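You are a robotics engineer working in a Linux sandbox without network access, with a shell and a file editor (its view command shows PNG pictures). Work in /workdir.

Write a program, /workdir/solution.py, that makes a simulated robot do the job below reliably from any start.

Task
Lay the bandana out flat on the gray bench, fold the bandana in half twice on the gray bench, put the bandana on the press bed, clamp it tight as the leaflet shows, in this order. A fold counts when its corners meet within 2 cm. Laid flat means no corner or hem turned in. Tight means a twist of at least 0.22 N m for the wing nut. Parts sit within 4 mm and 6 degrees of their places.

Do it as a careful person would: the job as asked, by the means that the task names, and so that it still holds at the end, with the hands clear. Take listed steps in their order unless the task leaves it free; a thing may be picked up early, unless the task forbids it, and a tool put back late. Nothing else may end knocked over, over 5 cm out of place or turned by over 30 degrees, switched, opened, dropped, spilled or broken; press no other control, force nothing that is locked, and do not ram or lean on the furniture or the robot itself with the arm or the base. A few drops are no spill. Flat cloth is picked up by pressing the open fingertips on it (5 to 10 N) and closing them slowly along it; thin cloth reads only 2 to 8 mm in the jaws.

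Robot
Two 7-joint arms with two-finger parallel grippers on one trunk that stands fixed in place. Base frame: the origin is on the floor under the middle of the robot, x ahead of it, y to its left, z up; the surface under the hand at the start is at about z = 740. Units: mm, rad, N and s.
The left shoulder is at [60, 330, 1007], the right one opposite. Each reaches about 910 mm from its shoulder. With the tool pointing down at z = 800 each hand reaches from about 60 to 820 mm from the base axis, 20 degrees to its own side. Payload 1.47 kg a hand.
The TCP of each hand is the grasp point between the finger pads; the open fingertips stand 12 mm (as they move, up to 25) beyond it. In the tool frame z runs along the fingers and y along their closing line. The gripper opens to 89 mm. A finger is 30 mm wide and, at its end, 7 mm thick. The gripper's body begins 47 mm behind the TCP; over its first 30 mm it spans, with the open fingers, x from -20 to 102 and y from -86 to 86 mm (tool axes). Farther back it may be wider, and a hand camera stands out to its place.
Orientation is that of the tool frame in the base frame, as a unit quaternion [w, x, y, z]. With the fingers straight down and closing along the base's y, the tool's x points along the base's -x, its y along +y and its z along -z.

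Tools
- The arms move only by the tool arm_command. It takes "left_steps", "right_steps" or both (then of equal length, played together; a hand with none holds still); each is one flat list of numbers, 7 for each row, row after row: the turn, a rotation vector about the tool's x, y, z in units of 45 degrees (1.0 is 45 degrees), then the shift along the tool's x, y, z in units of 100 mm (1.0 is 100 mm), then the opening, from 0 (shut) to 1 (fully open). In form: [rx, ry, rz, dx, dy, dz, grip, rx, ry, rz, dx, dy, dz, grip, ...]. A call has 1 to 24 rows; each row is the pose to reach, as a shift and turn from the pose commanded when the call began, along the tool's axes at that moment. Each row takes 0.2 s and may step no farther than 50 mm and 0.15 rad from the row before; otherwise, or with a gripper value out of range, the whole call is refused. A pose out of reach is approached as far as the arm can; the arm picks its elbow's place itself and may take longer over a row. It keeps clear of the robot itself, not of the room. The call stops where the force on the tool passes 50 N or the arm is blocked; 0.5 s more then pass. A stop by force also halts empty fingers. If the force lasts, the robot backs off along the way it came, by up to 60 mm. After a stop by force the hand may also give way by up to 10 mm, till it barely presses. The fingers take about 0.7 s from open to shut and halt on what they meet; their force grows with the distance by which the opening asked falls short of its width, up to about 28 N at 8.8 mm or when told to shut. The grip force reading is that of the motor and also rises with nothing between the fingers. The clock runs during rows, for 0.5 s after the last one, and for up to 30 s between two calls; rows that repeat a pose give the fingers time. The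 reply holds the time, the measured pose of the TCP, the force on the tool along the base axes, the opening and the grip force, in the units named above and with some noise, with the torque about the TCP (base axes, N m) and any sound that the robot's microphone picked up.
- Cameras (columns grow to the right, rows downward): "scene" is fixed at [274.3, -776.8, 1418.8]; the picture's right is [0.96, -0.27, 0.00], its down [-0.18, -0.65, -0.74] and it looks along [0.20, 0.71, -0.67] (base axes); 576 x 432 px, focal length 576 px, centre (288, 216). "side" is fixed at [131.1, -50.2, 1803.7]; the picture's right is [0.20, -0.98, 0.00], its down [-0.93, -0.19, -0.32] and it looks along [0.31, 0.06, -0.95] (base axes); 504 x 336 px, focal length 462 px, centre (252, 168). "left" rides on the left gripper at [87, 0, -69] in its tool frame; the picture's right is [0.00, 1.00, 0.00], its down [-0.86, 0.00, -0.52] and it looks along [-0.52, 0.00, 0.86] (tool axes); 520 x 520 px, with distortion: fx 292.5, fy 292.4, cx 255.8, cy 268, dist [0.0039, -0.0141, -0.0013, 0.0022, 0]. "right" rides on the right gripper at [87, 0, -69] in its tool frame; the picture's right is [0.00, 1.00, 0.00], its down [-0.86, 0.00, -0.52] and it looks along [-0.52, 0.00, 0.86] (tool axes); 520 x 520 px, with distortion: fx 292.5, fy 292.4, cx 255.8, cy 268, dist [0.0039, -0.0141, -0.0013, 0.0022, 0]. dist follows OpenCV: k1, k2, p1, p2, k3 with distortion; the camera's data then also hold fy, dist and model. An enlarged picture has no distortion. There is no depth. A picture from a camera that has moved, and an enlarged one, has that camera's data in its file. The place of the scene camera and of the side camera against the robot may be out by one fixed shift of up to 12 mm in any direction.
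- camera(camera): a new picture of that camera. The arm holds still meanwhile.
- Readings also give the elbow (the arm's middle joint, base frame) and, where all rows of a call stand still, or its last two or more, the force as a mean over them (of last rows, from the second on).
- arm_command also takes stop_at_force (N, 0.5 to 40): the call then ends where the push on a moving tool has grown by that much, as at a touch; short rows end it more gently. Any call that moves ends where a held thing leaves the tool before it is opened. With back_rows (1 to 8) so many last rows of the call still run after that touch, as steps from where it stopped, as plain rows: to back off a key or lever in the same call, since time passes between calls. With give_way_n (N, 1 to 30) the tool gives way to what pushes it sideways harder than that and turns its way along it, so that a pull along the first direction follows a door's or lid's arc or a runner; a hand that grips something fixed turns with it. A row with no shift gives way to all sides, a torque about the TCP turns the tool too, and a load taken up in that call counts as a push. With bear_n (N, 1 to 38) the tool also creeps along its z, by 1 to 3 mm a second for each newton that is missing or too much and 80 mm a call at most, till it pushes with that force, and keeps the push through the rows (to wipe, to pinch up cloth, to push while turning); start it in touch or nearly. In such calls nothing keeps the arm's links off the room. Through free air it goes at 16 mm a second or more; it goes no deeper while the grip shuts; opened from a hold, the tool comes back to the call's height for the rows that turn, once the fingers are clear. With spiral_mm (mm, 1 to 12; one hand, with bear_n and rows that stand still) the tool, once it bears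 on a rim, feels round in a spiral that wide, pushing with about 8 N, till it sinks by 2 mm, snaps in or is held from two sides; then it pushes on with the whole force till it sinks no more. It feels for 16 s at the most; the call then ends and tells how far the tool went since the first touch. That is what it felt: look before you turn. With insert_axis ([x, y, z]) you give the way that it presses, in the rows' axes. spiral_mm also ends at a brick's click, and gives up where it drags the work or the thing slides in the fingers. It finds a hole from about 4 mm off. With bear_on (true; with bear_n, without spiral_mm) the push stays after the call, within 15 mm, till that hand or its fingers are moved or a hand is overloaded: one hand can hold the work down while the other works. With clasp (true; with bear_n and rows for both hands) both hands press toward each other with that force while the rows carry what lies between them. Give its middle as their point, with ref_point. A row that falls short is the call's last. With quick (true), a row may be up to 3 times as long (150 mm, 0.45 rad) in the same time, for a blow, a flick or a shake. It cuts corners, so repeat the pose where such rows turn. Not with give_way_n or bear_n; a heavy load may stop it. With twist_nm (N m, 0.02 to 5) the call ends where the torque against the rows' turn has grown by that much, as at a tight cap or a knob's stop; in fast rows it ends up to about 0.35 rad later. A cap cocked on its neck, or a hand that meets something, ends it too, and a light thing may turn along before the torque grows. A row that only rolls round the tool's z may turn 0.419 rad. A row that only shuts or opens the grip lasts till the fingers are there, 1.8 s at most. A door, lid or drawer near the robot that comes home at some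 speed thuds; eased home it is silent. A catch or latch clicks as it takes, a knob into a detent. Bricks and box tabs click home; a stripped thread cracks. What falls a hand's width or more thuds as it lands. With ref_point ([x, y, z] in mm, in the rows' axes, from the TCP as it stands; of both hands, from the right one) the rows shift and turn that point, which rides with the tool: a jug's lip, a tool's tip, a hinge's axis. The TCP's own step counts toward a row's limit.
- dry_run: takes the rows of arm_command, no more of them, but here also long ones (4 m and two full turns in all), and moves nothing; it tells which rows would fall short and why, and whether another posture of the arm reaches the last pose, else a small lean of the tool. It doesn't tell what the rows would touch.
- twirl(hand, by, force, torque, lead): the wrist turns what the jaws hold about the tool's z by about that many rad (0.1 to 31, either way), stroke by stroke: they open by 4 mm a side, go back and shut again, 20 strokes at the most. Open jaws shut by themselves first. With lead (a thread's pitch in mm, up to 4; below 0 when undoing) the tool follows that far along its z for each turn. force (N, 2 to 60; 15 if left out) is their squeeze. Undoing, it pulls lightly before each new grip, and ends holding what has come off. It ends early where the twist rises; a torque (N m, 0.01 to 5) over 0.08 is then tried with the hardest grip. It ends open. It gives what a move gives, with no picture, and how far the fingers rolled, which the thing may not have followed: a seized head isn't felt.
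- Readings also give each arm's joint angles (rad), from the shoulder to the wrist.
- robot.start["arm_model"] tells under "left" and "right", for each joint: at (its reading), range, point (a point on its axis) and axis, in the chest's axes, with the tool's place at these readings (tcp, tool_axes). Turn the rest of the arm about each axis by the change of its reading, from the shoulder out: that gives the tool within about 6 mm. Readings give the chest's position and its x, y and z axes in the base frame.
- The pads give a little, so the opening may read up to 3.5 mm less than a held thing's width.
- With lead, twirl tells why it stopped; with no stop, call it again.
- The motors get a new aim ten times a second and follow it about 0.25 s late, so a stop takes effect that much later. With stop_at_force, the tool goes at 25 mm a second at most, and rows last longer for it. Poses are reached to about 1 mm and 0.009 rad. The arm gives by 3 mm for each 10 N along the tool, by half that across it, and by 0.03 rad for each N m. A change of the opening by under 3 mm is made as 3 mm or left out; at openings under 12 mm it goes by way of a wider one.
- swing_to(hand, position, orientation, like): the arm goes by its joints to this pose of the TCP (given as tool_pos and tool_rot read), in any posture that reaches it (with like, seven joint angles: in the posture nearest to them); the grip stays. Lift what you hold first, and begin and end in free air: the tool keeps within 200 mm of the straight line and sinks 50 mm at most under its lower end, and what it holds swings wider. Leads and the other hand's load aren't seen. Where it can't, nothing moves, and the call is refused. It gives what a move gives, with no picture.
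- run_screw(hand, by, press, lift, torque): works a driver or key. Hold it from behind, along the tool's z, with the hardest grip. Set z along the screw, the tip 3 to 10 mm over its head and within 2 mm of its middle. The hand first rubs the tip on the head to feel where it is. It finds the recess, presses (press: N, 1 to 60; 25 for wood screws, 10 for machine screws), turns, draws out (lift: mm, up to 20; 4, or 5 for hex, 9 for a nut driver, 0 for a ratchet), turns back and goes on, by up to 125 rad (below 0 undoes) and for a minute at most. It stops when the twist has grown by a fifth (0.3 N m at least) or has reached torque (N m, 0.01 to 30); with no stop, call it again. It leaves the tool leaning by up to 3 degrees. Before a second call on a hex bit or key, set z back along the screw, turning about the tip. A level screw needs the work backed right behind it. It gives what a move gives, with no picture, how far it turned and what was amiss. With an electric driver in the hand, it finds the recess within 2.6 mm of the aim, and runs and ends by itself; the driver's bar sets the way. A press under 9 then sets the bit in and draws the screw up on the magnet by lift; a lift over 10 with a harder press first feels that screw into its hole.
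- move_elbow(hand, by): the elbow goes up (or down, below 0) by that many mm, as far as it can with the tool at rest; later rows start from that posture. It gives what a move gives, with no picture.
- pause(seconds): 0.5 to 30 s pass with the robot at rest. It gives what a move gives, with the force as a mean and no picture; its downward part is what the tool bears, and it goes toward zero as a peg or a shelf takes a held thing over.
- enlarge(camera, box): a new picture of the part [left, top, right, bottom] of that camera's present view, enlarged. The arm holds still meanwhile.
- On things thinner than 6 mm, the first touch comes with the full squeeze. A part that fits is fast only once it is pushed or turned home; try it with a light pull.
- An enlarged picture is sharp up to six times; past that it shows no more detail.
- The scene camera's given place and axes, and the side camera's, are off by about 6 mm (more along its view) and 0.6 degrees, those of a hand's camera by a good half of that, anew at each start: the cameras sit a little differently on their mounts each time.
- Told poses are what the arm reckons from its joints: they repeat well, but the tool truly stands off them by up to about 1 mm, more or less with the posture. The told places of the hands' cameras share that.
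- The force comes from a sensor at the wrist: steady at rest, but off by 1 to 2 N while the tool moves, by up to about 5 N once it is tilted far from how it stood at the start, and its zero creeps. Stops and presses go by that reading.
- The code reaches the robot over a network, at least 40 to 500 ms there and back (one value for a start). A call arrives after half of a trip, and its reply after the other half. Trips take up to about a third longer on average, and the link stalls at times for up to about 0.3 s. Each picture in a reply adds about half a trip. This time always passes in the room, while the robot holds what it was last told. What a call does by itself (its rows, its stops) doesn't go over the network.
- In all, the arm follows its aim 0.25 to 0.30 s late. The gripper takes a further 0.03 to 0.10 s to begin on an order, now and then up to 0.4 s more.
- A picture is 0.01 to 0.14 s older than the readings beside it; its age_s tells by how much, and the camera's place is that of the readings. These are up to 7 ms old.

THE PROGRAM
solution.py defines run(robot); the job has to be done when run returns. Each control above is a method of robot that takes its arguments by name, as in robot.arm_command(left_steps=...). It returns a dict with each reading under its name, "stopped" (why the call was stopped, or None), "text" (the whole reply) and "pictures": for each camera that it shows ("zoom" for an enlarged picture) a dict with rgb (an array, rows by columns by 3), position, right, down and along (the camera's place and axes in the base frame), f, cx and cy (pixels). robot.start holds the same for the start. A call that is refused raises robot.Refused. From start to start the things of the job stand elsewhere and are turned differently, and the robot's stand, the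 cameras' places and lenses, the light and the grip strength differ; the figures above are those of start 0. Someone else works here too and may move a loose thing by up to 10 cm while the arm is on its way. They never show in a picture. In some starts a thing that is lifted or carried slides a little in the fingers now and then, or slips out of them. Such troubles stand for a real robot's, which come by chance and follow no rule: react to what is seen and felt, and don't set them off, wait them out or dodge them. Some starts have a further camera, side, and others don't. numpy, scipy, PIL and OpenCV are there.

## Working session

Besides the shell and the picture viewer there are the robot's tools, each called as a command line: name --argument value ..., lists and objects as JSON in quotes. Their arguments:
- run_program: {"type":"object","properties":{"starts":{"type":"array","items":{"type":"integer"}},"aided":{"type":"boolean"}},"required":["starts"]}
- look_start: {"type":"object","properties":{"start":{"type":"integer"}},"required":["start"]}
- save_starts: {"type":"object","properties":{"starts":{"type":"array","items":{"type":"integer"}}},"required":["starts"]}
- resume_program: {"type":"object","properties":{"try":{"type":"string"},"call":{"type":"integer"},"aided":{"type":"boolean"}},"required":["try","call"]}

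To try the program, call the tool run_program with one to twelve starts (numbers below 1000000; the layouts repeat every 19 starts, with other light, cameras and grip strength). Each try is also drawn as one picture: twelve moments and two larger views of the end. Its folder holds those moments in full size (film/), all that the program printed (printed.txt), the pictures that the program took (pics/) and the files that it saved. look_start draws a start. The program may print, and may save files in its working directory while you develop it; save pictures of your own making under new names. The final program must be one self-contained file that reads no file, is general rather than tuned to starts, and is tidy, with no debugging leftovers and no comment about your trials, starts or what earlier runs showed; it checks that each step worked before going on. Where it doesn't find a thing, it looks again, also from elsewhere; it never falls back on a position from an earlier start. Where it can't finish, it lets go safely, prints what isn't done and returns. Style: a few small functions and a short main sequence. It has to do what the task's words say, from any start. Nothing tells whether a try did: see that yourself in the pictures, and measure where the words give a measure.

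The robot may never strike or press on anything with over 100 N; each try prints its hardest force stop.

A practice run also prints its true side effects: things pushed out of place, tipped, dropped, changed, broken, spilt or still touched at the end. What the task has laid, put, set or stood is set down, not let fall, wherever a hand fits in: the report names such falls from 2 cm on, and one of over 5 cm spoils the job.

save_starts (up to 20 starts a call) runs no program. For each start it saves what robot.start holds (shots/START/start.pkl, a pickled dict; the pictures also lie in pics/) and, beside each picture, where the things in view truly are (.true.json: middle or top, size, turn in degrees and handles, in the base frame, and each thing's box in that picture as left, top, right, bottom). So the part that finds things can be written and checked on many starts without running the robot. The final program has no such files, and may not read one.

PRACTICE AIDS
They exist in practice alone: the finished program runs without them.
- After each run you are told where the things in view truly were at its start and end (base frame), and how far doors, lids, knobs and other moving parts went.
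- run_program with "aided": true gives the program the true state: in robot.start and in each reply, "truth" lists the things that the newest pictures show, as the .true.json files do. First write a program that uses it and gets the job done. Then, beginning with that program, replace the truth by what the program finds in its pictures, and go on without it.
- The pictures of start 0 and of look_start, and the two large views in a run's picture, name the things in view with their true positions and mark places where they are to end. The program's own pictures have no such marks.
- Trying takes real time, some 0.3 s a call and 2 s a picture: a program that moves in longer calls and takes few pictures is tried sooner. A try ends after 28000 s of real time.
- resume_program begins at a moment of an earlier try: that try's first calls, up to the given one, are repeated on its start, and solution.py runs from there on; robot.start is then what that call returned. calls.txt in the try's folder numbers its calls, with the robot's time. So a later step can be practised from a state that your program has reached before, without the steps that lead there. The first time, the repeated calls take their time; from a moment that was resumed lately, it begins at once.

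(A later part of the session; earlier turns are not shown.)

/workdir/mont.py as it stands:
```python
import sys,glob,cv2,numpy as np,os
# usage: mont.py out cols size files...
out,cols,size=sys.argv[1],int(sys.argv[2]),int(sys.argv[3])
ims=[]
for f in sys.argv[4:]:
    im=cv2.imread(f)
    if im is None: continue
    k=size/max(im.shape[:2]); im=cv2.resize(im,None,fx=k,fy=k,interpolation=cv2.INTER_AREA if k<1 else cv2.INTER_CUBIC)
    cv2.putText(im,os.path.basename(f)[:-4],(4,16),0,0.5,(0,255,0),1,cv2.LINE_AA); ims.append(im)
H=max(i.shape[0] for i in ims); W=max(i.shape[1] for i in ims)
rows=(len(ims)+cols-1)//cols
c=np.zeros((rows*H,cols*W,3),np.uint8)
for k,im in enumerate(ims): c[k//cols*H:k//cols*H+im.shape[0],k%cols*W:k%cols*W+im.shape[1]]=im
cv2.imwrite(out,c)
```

```bash
cd /workdir && for s in 3 12; do grep -E '^(PECK|SEAT|SITS|FELT|STUDS|RECOVER|CALIB)|CLOSER right (collar|washer|stud)' runs/031_start$s/log.txt | cut -c1-130 | head -72; done; tail -22 runs/031_start0/log.txt | cut -c1-200 | head -9;  tail -22 runs/031_start6/log.txt | cut -c1-200 | head -9
```

```text
CLOSER right stud 0.86 [ 343.  -285.3] off 0.8 0 0 0.96
CLOSER right stud 0.86 [ 343.  -285.5] off 1.0 0 0 0.96
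CALIBRATED right [ 343.  -285.4] [ 0.1 -0.   0. ]
CLOSER right stud 0.91 [ 622.5 -285.3] off 1.0 0 0 0.96
CLOSER right stud 0.87 [ 623.3 -285.5] off 1.1 0 0 0.96
CALIBRATED right [ 622.9 -285.4] [ 0.2 -0.4 -0. ]
CALIBRATED left [398.3 401.2] [ 3.9 -0.9  0. ]
RECOVER a hand was stopped on its way left [377.6   2.5 790.2 180.1   0.2  -0.    0. ] 0.0
CLOSER right collar 0.91 [ 350.2 -105. ] off 2.9 0 0 1.04
PECK collar 0 False [-0.1 -0. ] -7.0 [ 0.4 -0.1  0.1] [-0.03, 0.03, 0.0] 21.6
SEAT collar 756.0 757.2 [-0.6 -0.2  2.1] [ 0.   0.1 -0. ] 21.6
CLOSER right collar 0.91 [ 343.  -285.2] off 0.2 0 0 1.04
SITS True
CLOSER right stud 0.90 [ 342.7 -285.4] off 0.3 0 0 0.96
CLOSER right stud 0.87 [ 622.6 -285.4] off 0.3 0 0 0.96
STUDS [array([ 342.7, -285.4]), array([ 622.6, -285.4])]
CLOSER right collar 0.91 [ 348.5 -105. ] off 4.5 0 0 1.04
RECOVER the collar is not in the hand right [ 348.3 -105.   776.5  -89.8   -0.1    0.2    0. ] 0.0
CLOSER right collar 0.18 [ 369.7 -111. ] off 17.9 0 0 1.04
CLOSER right collar 0.91 [ 444.2 -133.2] off 1.2 0 0 1.04
CLOSER right collar 0.91 [ 353.  -104.2] off 0.3 0 0 1.04
PECK collar 0 False [ 0.2 -0. ] -6.3 [ 0.1 -0.2  0.2] [0.02, 0.0, 0.01] 21.9
SEAT collar 756.0 757.6 [-2.3  0.1  8.5] [-0.1  0.2 -0. ] 21.9
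CLOSER right collar 0.88 [ 623.6 -285.4] off 1.0 0 0 1.04
SITS True
CLOSER right stud 0.89 [ 342.8 -285.4] off 0.2 0 0 0.96
CLOSER right stud 0.92 [ 622.7 -285.6] off 0.2 0 0 0.96
STUDS [array([ 342.8, -285.4]), array([ 622.7, -285.6])]
PECK plate 0 False [-0.2 -0. ] -5.8 [ 0.   0.2 -1.2] [-0.01, -0.01, 0.0] 13.9
SEAT plate 762.0 761.4 [-2.3 -0.5  5.1] [0.  0.1 0. ] 13.9
FELT plate 789.3694500136997 790.2002499985
SITS True
CLOSER right stud 0.90 [ 342.8 -285.4] off 0.0 0 0 0.96
CLOSER right stud 0.84 [ 622.7 -285.4] off 0.2 0 0 0.96
STUDS [array([ 342.8, -285.4]), array([ 622.7, -285.4])]
PECK puck 0 False [-0.4 -0.1] -5.8 [ 0.8 -0.1 -0.2] [0.02, 0.03, -0.01] 38.1
SEAT puck 775.4 775.7 [-2.1 -0.7  8.8] [-0.   0.1  0. ] 38.1
FELT puck 793.6842000277994 792.7000499995
SITS True
CLOSER right stud 0.91 [ 342.7 -285.4] off 0.2 0 0 1.0
CLOSER right stud 0.86 [ 622.7 -285.4] off 0.0 0 0 0.96
STUDS [array([ 342.7, -285.4]), array([ 622.7, -285.4])]
RECOVER the bar is not in the hand left [515.1 497.1 787.6 192.7  -0.1   0.    0. ] 0.0
PECK bar 0 False [ 0.  -0.1] -5.8 [ 0.1 -0.2 -1.2] [-0.01, -0.03, 0.0] 28.1
SEAT bar 793.7 797.2 [ 0.4 -0.1  0.5] [0. 0. 0.] 28.1
FELT bar 813.2401999992 808.7006499909002
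SITS False
CLOSER right stud 0.94 [ 342.8 -285.4] off 0.2 0 0 0.96
CLOSER right stud 0.94 [ 622.9 -285.6] off 0.2 0 0 0.96
STUDS [array([ 342.8, -285.4]), array([ 622.9, -285.6])]
CLOSER right washer 0.90 [452.8 -26.3] off 1.8 0 0 1.04
RECOVER a hand was stopped on its way right [ 408.4 -130.5  834.2  -89.9   -0.2    0.     0. ] 0.0
CLOSER right washer 0.90 [436.9 -90.4] off 0.5 0 0 1.04
RECOVER the washer is not in the hand right [ 436.6  -90.3  771.9 -135.     0.     0.1    0. ] 0.0
CLOSER right washer 0.90 [434.9 -87.9] off 0.7 0 0 1.04
RECOVER the washer is not in the hand right [ 434.   -87.5  770.2 -224.8    0.1    0.     0. ] 0.0
CLOSER right washer 0.90 [433.6 -89.1] off 0.6 0 0 1.0
RECOVER a hand was stopped on its way right [452.3 -28.  772.6 -90.    0.2  -0.6   0. ] 0.0
CLOSER right washer 0.08 [482.3 -23.8] off 29.3 0 0 1.04
RECOVER the washer is not in the hand left [417.8 -79.8 765.  180.1  -0.1   0.1   0. ] 0.0
RECOVER the washer is not in the hand left [417.8 -81.9 768.6 135.2   0.   -0.1   0. ] 0.0
RECOVER the washer is not in the hand left [416.8 -85.6 769.7 225.1   0.    0.6   0. ] 0.0
CLOSER right washer 0.90 [419.2 -90.2] off 1.1 0 0 1.0
RECOVER the washer is not in the hand right [418.8 -90.6 761.3 -89.9  -0.2   0.    0. ] 0.0
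CLOSER right stud 0.89 [ 391.7 -189.2] off 4.6 0 0 0.96
CLOSER right stud 0.86 [ 393.3 -180.7] off 5.0 0 0 0.96
CALIBRATED right [ 392.5 -184.9] [-4.2 -0.8  0. ]
CLOSER right stud 0.89 [ 672.  -185.3] off 2.5 0 0 1.04
CLOSER right stud 0.89 [ 672.5 -184.8] off 2.1 0 0 1.04
CALIBRATED right [ 672.2 -185.1] [-4.5 -1.1 -0. ]
CALIBRATED left [438.  524.2] [-2.1  5.2 -0. ]
CLOSER right collar 0.87 [404.7  -6.2] off 0.7 0 0 1.04
PECK collar 0 True [1.4 0. ] -1.8 [-0.1  0.   0.1] [-0.03, 0.02, 0.0] 21.2
PECK collar 1 False [-0.1  0. ] -5.6 [0.3 0.1 0.2] [-0.02, -0.01, 0.01] 21.2
SEAT collar 756.0 756.9 [0.3 0.1 0.4] [-0.  0.  0.] 21.2
CLOSER right collar 0.77 [ 392.7 -184.2] off 0.7 0 0 1.04
SITS True
CLOSER right stud 0.90 [ 392.5 -184.9] off 0.0 0 0 0.96
CLOSER right stud 0.86 [ 672.8 -184.7] off 0.6 0 0 0.96
STUDS [array([ 392.5, -184.9]), array([ 672.8, -184.7])]
CLOSER right collar 0.86 [404.5  -5.3] off 0.2 0 0 1.04
PECK collar 0 False [0.  0.1] -6.5 [-0.1  0.3  0.3] [0.04, -0.02, -0.01] 21.6
SEAT collar 756.0 756.8 [-3.7 -1.3  8.2] [-0.1  0.1  0. ] 21.6
CLOSER right collar 0.73 [ 673.1 -184.6] off 0.4 0 0 1.04
SITS True
CLOSER right stud 0.90 [ 392.7 -184.9] off 0.2 0 0 0.96
CLOSER right stud 0.93 [ 672.6 -185.1] off 0.4 0 0 1.0
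STUDS [array([ 392.7, -184.9]), array([ 672.6, -185.1])]
PECK plate 0 False [ 0.2 -0.3] -7.0 [ 0.1 -0.1 -0.9] [-0.01, -0.02, 0.0] 14.0
SEAT plate 762.0 760.4 [-0.4 -1.   3.1] [0.  0.1 0. ] 14.0
FELT plate 788.3600999991501 789.9001999974
SITS True
CLOSER right stud 0.89 [ 392.5 -184.7] off 0.2 0 0 1.0
CLOSER right stud 0.85 [ 672.4 -184.9] off 0.2 0 0 1.0
STUDS [array([ 392.5, -184.7]), array([ 672.4, -184.9])]
PECK puck 0 False [ 0.3 -0.1] -6.1 [0.3 0.  0.3] [0.02, 0.04, 0.02] 36.7
SEAT puck 774.4 775.7 [ 0.2 -0.3  0.8] [0.  0.  0.1] 36.7
FELT puck 793.6952000007998 792.5
SITS True
CLOSER right stud 0.89 [ 392.7 -184.7] off 0.2 0 0 0.96
CLOSER right stud 0.85 [ 672.6 -185.1] off 0.2 0 0 1.0
STUDS [array([ 392.7, -184.7]), array([ 672.6, -185.1])]
PECK bar 0 False [0.3 0.1] -6.3 [ 0.4  0.  -0.1] [-0.01, 0.04, 0.01] 28.1
SEAT bar 793.7 793.6 [-3.   1.   6.7] [0.  0.1 0. ] 28.1
FELT bar 809.5507499905002 808.7001999992001
SITS True
CLOSER right stud 0.95 [ 392.7 -184.9] off 0.2 0 0 0.96
CLOSER right stud 0.94 [ 672.6 -185.1] off 0.0 0 0 1.0
STUDS [array([ 392.7, -184.9]), array([ 672.6, -185.1])]
CLOSER right washer 0.86 [469.5  73.5] off 1.1 0 0 1.04
RECOVER the washer is not in the hand right [469.6  73.1 764.7 -90.2  -0.3   0.3   0. ] 0.0
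CLOSER right washer 0.82 [473.7  74. ] off 3.7 0 0 1.04
RECOVER the washer is not in the hand right [473.2  74.2 760.8 -90.   -0.    0.    0. ] 0.0
CLOSER right washer 0.83 [464.   74.2] off 6.0 0 0 1.04
RECOVER the washer is not in the hand right [464.7  74.3 749.8 -90.2  -0.2   0.2   0. ] 0.0
CLOSER right washer 0.83 [461.7  74.7] off 8.3 0 0 1.04
CLOSER right washer 0.86 [462.3  74.3] off 0.7 0 0 1.04
RECOVER the washer is not in the hand right [461.5  74.2 770.8 -89.9   0.1  -0.2   0. ] 0.0
CLOSER right washer 0.83 [456.7  75. ] off 13.3 0 0 1.04
CLOSER right washer 0.85 [457.   74.8] off 0.4 0 0 1.04
RECOVER the washer is not in the hand right [458.3  75.8 778.  -90.1  -0.   -0.1   0. ] 0.0
CLOSER right washer 0.83 [454.   75.3] off 16.0 0 0 1.04
CLOSER right washer 0.85 [454.7  75.2] off 0.7 0 0 1.04
RECOVER the washer is not in the hand right [455.9  75.4 778.3 -90.2  -0.2   0.    0. ] 0.0
CLOSER right washer 0.83 [451.5  75.7] off 18.5 0 0 1.04
CLOSER right washer 0.84 [452.3  75.5] off 0.8 0 0 1.04
RECOVER the washer is not in the hand right [453.7  75.8 777.9 -89.8  -0.2   0.    0. ] 0.0
CLOSER right washer 0.81 [449.   75.8] off 21.0 0 0 1.04
CLOSER right washer 0.81 [449.5  76. ] off 0.5 0 0 1.04
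RECOVER the washer is not in the hand right [449.8  76.  778.2 -90.2  -0.   -0.1   0. ] 0.0
CLOSER right washer 0.79 [444.3  76. ] off 25.7 0 0 1.04
CLOSER right washer 0.82 [445.5  76. ] off 1.2 0 0 1.04
RECOVER the washer is not in the hand right [446.3  76.8 778.1 -89.8  -0.3   0.1   0. ] 0.0
45 arm_c 122.4 281s  l[438.9, 282.8, 810.4] F[0.5, -0.1, 0.3] T0.0 w27.6 q[0.5 0.2] 
46 arm_c 125.0 284s {'stop_at_force': 3.0} l[439.1, 283.2, 793.8] F[0.5, 0.1, 0.6] T0.01 w27.6 q[0.5 0.2] stopped in row 9 (left hand): the force on the tool changed by as much as was asked; the comma
47 arm_c 127.8 290s  l[438.7, 281.8, 794.8] F[0.1, -0.3, 0.6] T0.0 w14.0 q[0.5 0.3] 
PICK left plate floor 768.7 [438.8 282.4 769.8 184.9  -0.1  -0.1   0. ] 14.0 [ 0.1 -0.3  0.6]
48 arm_c 129.3 293s  l[438.8, 281.6, 831.0] F[0.7, -0.1, 0.2] T0.01 w0.0 q[0.5 0.2] stopped in row 3 (left hand): the held thing left the tool; the commanded pose is now the measured one
Traceback (most recent call last):
  File "solution.py", line 1074, in run
    try: job(Spy(robot))
         ~~~^^^^^^^^^^^^
PICK left washer floor 748.5 [560.6 331.  756.4 180.    0.    0.    0. ] 23.4 [-0.1  0.3  0.8]
46 arm_c 105.4 253s  l[560.4, 331.0, 803.4] F[0.0, 0.3, -0.3] T0.01 w0.0 q[-0.2 -0.1] stopped in row 3 (left hand): the held thing left the tool; the commanded pose is now the measured one
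Traceback (most recent call last):
  File "solution.py", line 1074, in run
    try: job(Spy(robot))
         ~~~^^^^^^^^^^^^
  File "solution.py", line 1129, in job
    if which(robot) in (6, 9, 15, 1): return washers(shop)
                                             ~~~~~~~^^^^^^
```

```bash
cd /workdir && grep -n -E 'pic l|TILE|CLOSER left|PICK left' runs/031_start12/log.txt | cut -c1-110 | sed -n 18,70p; grep -n -B2 -A6 'FELT bar' runs/031_start12/log.txt runs/031_start3/log.txt | cut -c1-150
```

```text
65:PICK left plate floor 768.2 [559.2 467.1 769.1 178.9   0.1  -0.1   0. ] 14.0 [-0.3  0.1  0.7]
71:52 pic l
72:TILE collar [  0. 685.] 0.96 [606.4 507. ] 0
73:53 pic l
76:55 pic l
77:CLOSER left collar 0.89 [607.4 506.5] off 1.1 0 0 1.04
81:PICK left collar floor 748.1 [607.2 506.4 754.4 179.9   0.    0.    0. ] 22.0 [ 0.  -0.2  0.6]
116:83 pic l
117:TILE collar [  0. 685.] 0.89 [437.6 525.8] 0
118:84 pic l
121:86 pic l
122:CLOSER left collar 0.91 [438.  525.4] off 0.5 0 0 1.04
126:PICK left collar floor 748.1 [437.9 525.5 753.9 180.   -0.   -0.    0. ] 21.6 [ 0.   0.2 -0.2]
186:130 pic l
187:TILE puck [-125.  555.] 0.43 [532. 342.] 0
188:131 pic l
190:TILE puck [-125.  555.] 0.16 [521.4 352.6] 0
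192:133 pic l
193:TILE puck [-130.  570.] 0.32 [527.  347.6] 0
195:135 pic l
196:TILE puck [-120.  400.] 0.19 [534.5 327. ] 0
198:137 pic l
199:TILE puck [-130.  730.] 0.36 [392. 597.] 0
200:138 pic l
202:TILE puck [-130.  730.] 0.20 [413.2 595.1] 0
204:140 pic l
205:TILE puck [ 50. 570.] 0.79 [537.6 343.3] 0
206:141 pic l
209:143 pic l
210:CLOSER left puck 0.82 [536.1 341.9] off 2.0 0 0 0.96
214:PICK left puck floor 748.1 [536.8 341.2 750.7 180.    0.   -0.2   0. ] 38.5 [-0.9 -0.4  3.7]
246:169 pic l
247:TILE bar [  0. 750.] 0.88 [527.  579.5] -6
250:171 pic l
251:CLOSER left hole 0.92 [390.4 595.1] off 2.8 0 0 1.04
253:173 pic l
254:CLOSER left hole 0.94 [668.7 564.4] off 2.5 0 0 1.04
258:PICK left bar floor 747.8 [529.6 579.8 750.8 173.7   0.1   0.    0. ] 28.1 [1.2 0.2 1. ]
293:201 pic l
294:TILE washer [ 70. 555.] 0.71 [592.  378.3] 0
295:202 pic l
298:204 pic l
299:CLOSER left washer 0.86 [592.7 376.4] off 2.0 0 0 1.04
303:PICK left washer floor 748.0 [592.5 376.6 755.3 180.    0.    0.    0. ] 23.8 [ 0.3 -0.2  0.8]
runs/031_start12/log.txt-281-194 arm_c 455.9 846s  r[532.3, -185.8, 859.5] F[0.1, -0.1, 0.4] T0.05 w0.0 q[ 1.7 -0.4] 
runs/031_start12/log.txt-282-195 arm_c 460.1 857s {'stop_at_force': 10} r[532.6, -185.3, 833.7] F[0.0, -0.4, 1.0] T0.05 w0.0 q[ 1.7 -0.4] stopped in r
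runs/031_start12/log.txt:283:FELT bar 809.5507499905002 808.7001999992001
runs/031_start12/log.txt-284-SITS True
runs/031_start12/log.txt-285-196 arm_c 464.4 865s  r[392.7, -271.6, 915.0] F[0.1, 0.0, 0.4] T0.04 w40.0 q[ 1.  -1.9] 
runs/031_start12/log.txt-286-197 pic r
runs/031_start12/log.txt-287-CLOSER right stud 0.95 [ 392.7 -184.9] off 0.2 0 0 0.96
runs/031_start12/log.txt-288-198 arm_c 467.8 870s  r[673.0, -271.4, 916.2] F[0.6, -0.5, 0.6] T0.04 w40.0 q[ 2.2 -1.8] 
runs/031_start12/log.txt-289-199 pic r
--
runs/031_start3/log.txt-322-225 arm_c 501.5 919s  r[483.5, -286.0, 863.3] F[-0.1, -0.4, -0.1] T0.0 w0.0 q[-0.6  0.1] 
runs/031_start3/log.txt-323-226 arm_c 505.4 926s {'stop_at_force': 10} r[483.0, -284.9, 833.7] F[-1.9, -0.2, 5.6] T-0.01 w0.0 q[-0.6  0. ] 
runs/031_start3/log.txt:324:FELT bar 813.2401999992 808.7006499909002
runs/031_start3/log.txt-325-SITS False
runs/031_start3/log.txt-326-227 arm_c 509.6 931s  r[342.4, -372.7, 914.1] F[0.3, -0.1, -0.1] T-0.01 w40.0 q[-0.7 -1.3] 
runs/031_start3/log.txt-327-228 pic r
runs/031_start3/log.txt-328-CLOSER right stud 0.94 [ 342.8 -285.4] off 0.2 0 0 0.96
runs/031_start3/log.txt-329-229 arm_c 512.7 937s  r[622.6, -372.9, 916.8] F[0.4, 0.0, -0.2] T-0.01 w40.0 q[-0.9 -2. ] 
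runs/031_start3/log.txt-330-230 pic r
```

```bash
cd /workdir && d=runs/031_start12; python3 mont.py v/a.png 3 440 $d/p140.png $d/p201.png $d/p204.png $d/p169.png $d/p197.png $d/p199.png; grep -oE 'r\[[^]]*\] F[^q]*q\[[^]]*\]' $d/log.txt | sed -E 's/.*q\[ *([-0-9.]+).*/\1/' | tr '\n' ' '; echo;  grep -oE 'l\[[^]]*\] F[^q]*q\[[^]]*\]' $d/log.txt | sed -E 's/.*q\[ *([-0-9.]+).*/\1/' | tr '\n' ' '
```

```text
0. 0.1 0.4 0.6 0.6 0.6 0.5 0.3 0.3 0.3 0.8 1.1 0.3 0.2 0.6 0.4 0.7 0.6 0.7 1. 1.1 0.8 0.8 0.8 0.9 0.9 0.9 0.9 0.9 1. 1. 0.7 0.6 0.7 0.7 1.1 1.2 0.8 0.8 0.8 0.9 0.7 0.7 0.7 0.7 0.8 0.8 0.8 1.6 2.2 2. 2. 2. 1.9 1.7 1.8 1.9 1.8 1.8 1.9 0.9 0.9 1.2 2. 2.1 2. 2. 2. 2. 1.9 1.9 1.9 1.8 1.8 1.9 0.9 0.9 1.2 1.3 1.6 2.1 1.9 1.9 1.9 1.9 1.7 1.7 1.8 1.7 1.7 1.7 1. 2.2 1.3 1.9 2. 2.2 2.2 2.2 2.2 2.1 2. 2.2 2.2 2.2 2.2 2.1 2. 2.2 2.2 2.2 2.2 2.1 2. 2. 2.2 2.2 2.2 2.1 2.1 2. 2. 2.2 2.2 2.2 2.1 2. 2. 1.9 2.2 2.2 2.2 2.1 2. 2. 1.9 2.1 2.2 2.2 2.1 2. 2. 1.9 2.1 2.1 2.1 2.1 2. 2. 1.9 2.1 2.1 2.1 2.1 2. 
0. 0.3 0. -0.1 -0.1 -0.2 -0.3 -0.3 -0.3 -0.2 0. -0.6 -0.6 -0.6 -0.6 -0.6 -0.6 -0.3 -0.3 -0.3 -0.9 -1. -0.8 -0.8 -0.8 -0.8 -0.7 -0.7 -0.8 -1.5 -1.5 -1.1 -1.3 -1.8 -1.9 -1.9 -1.7 -2.1 -2.1 -2. -1.4 -1.4 -0.7 -0.7 -0.6 -1. -1.2 -1.4 -1.7 -1.8 -1.8 -1.7 -1.9 -1.9 -1.8 -1.4 -1.4 -1.5 -1.3 -1.5 -1.5 -1.6 -1.6 -1.5 -1.6 -1.6 -1.6 -1.2 -1.2 -1.1 -1.4 -1.5 -1.5 -1.5 -1.5 -1.6 -1.6 -1.5 -1.1 -1.1 
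```

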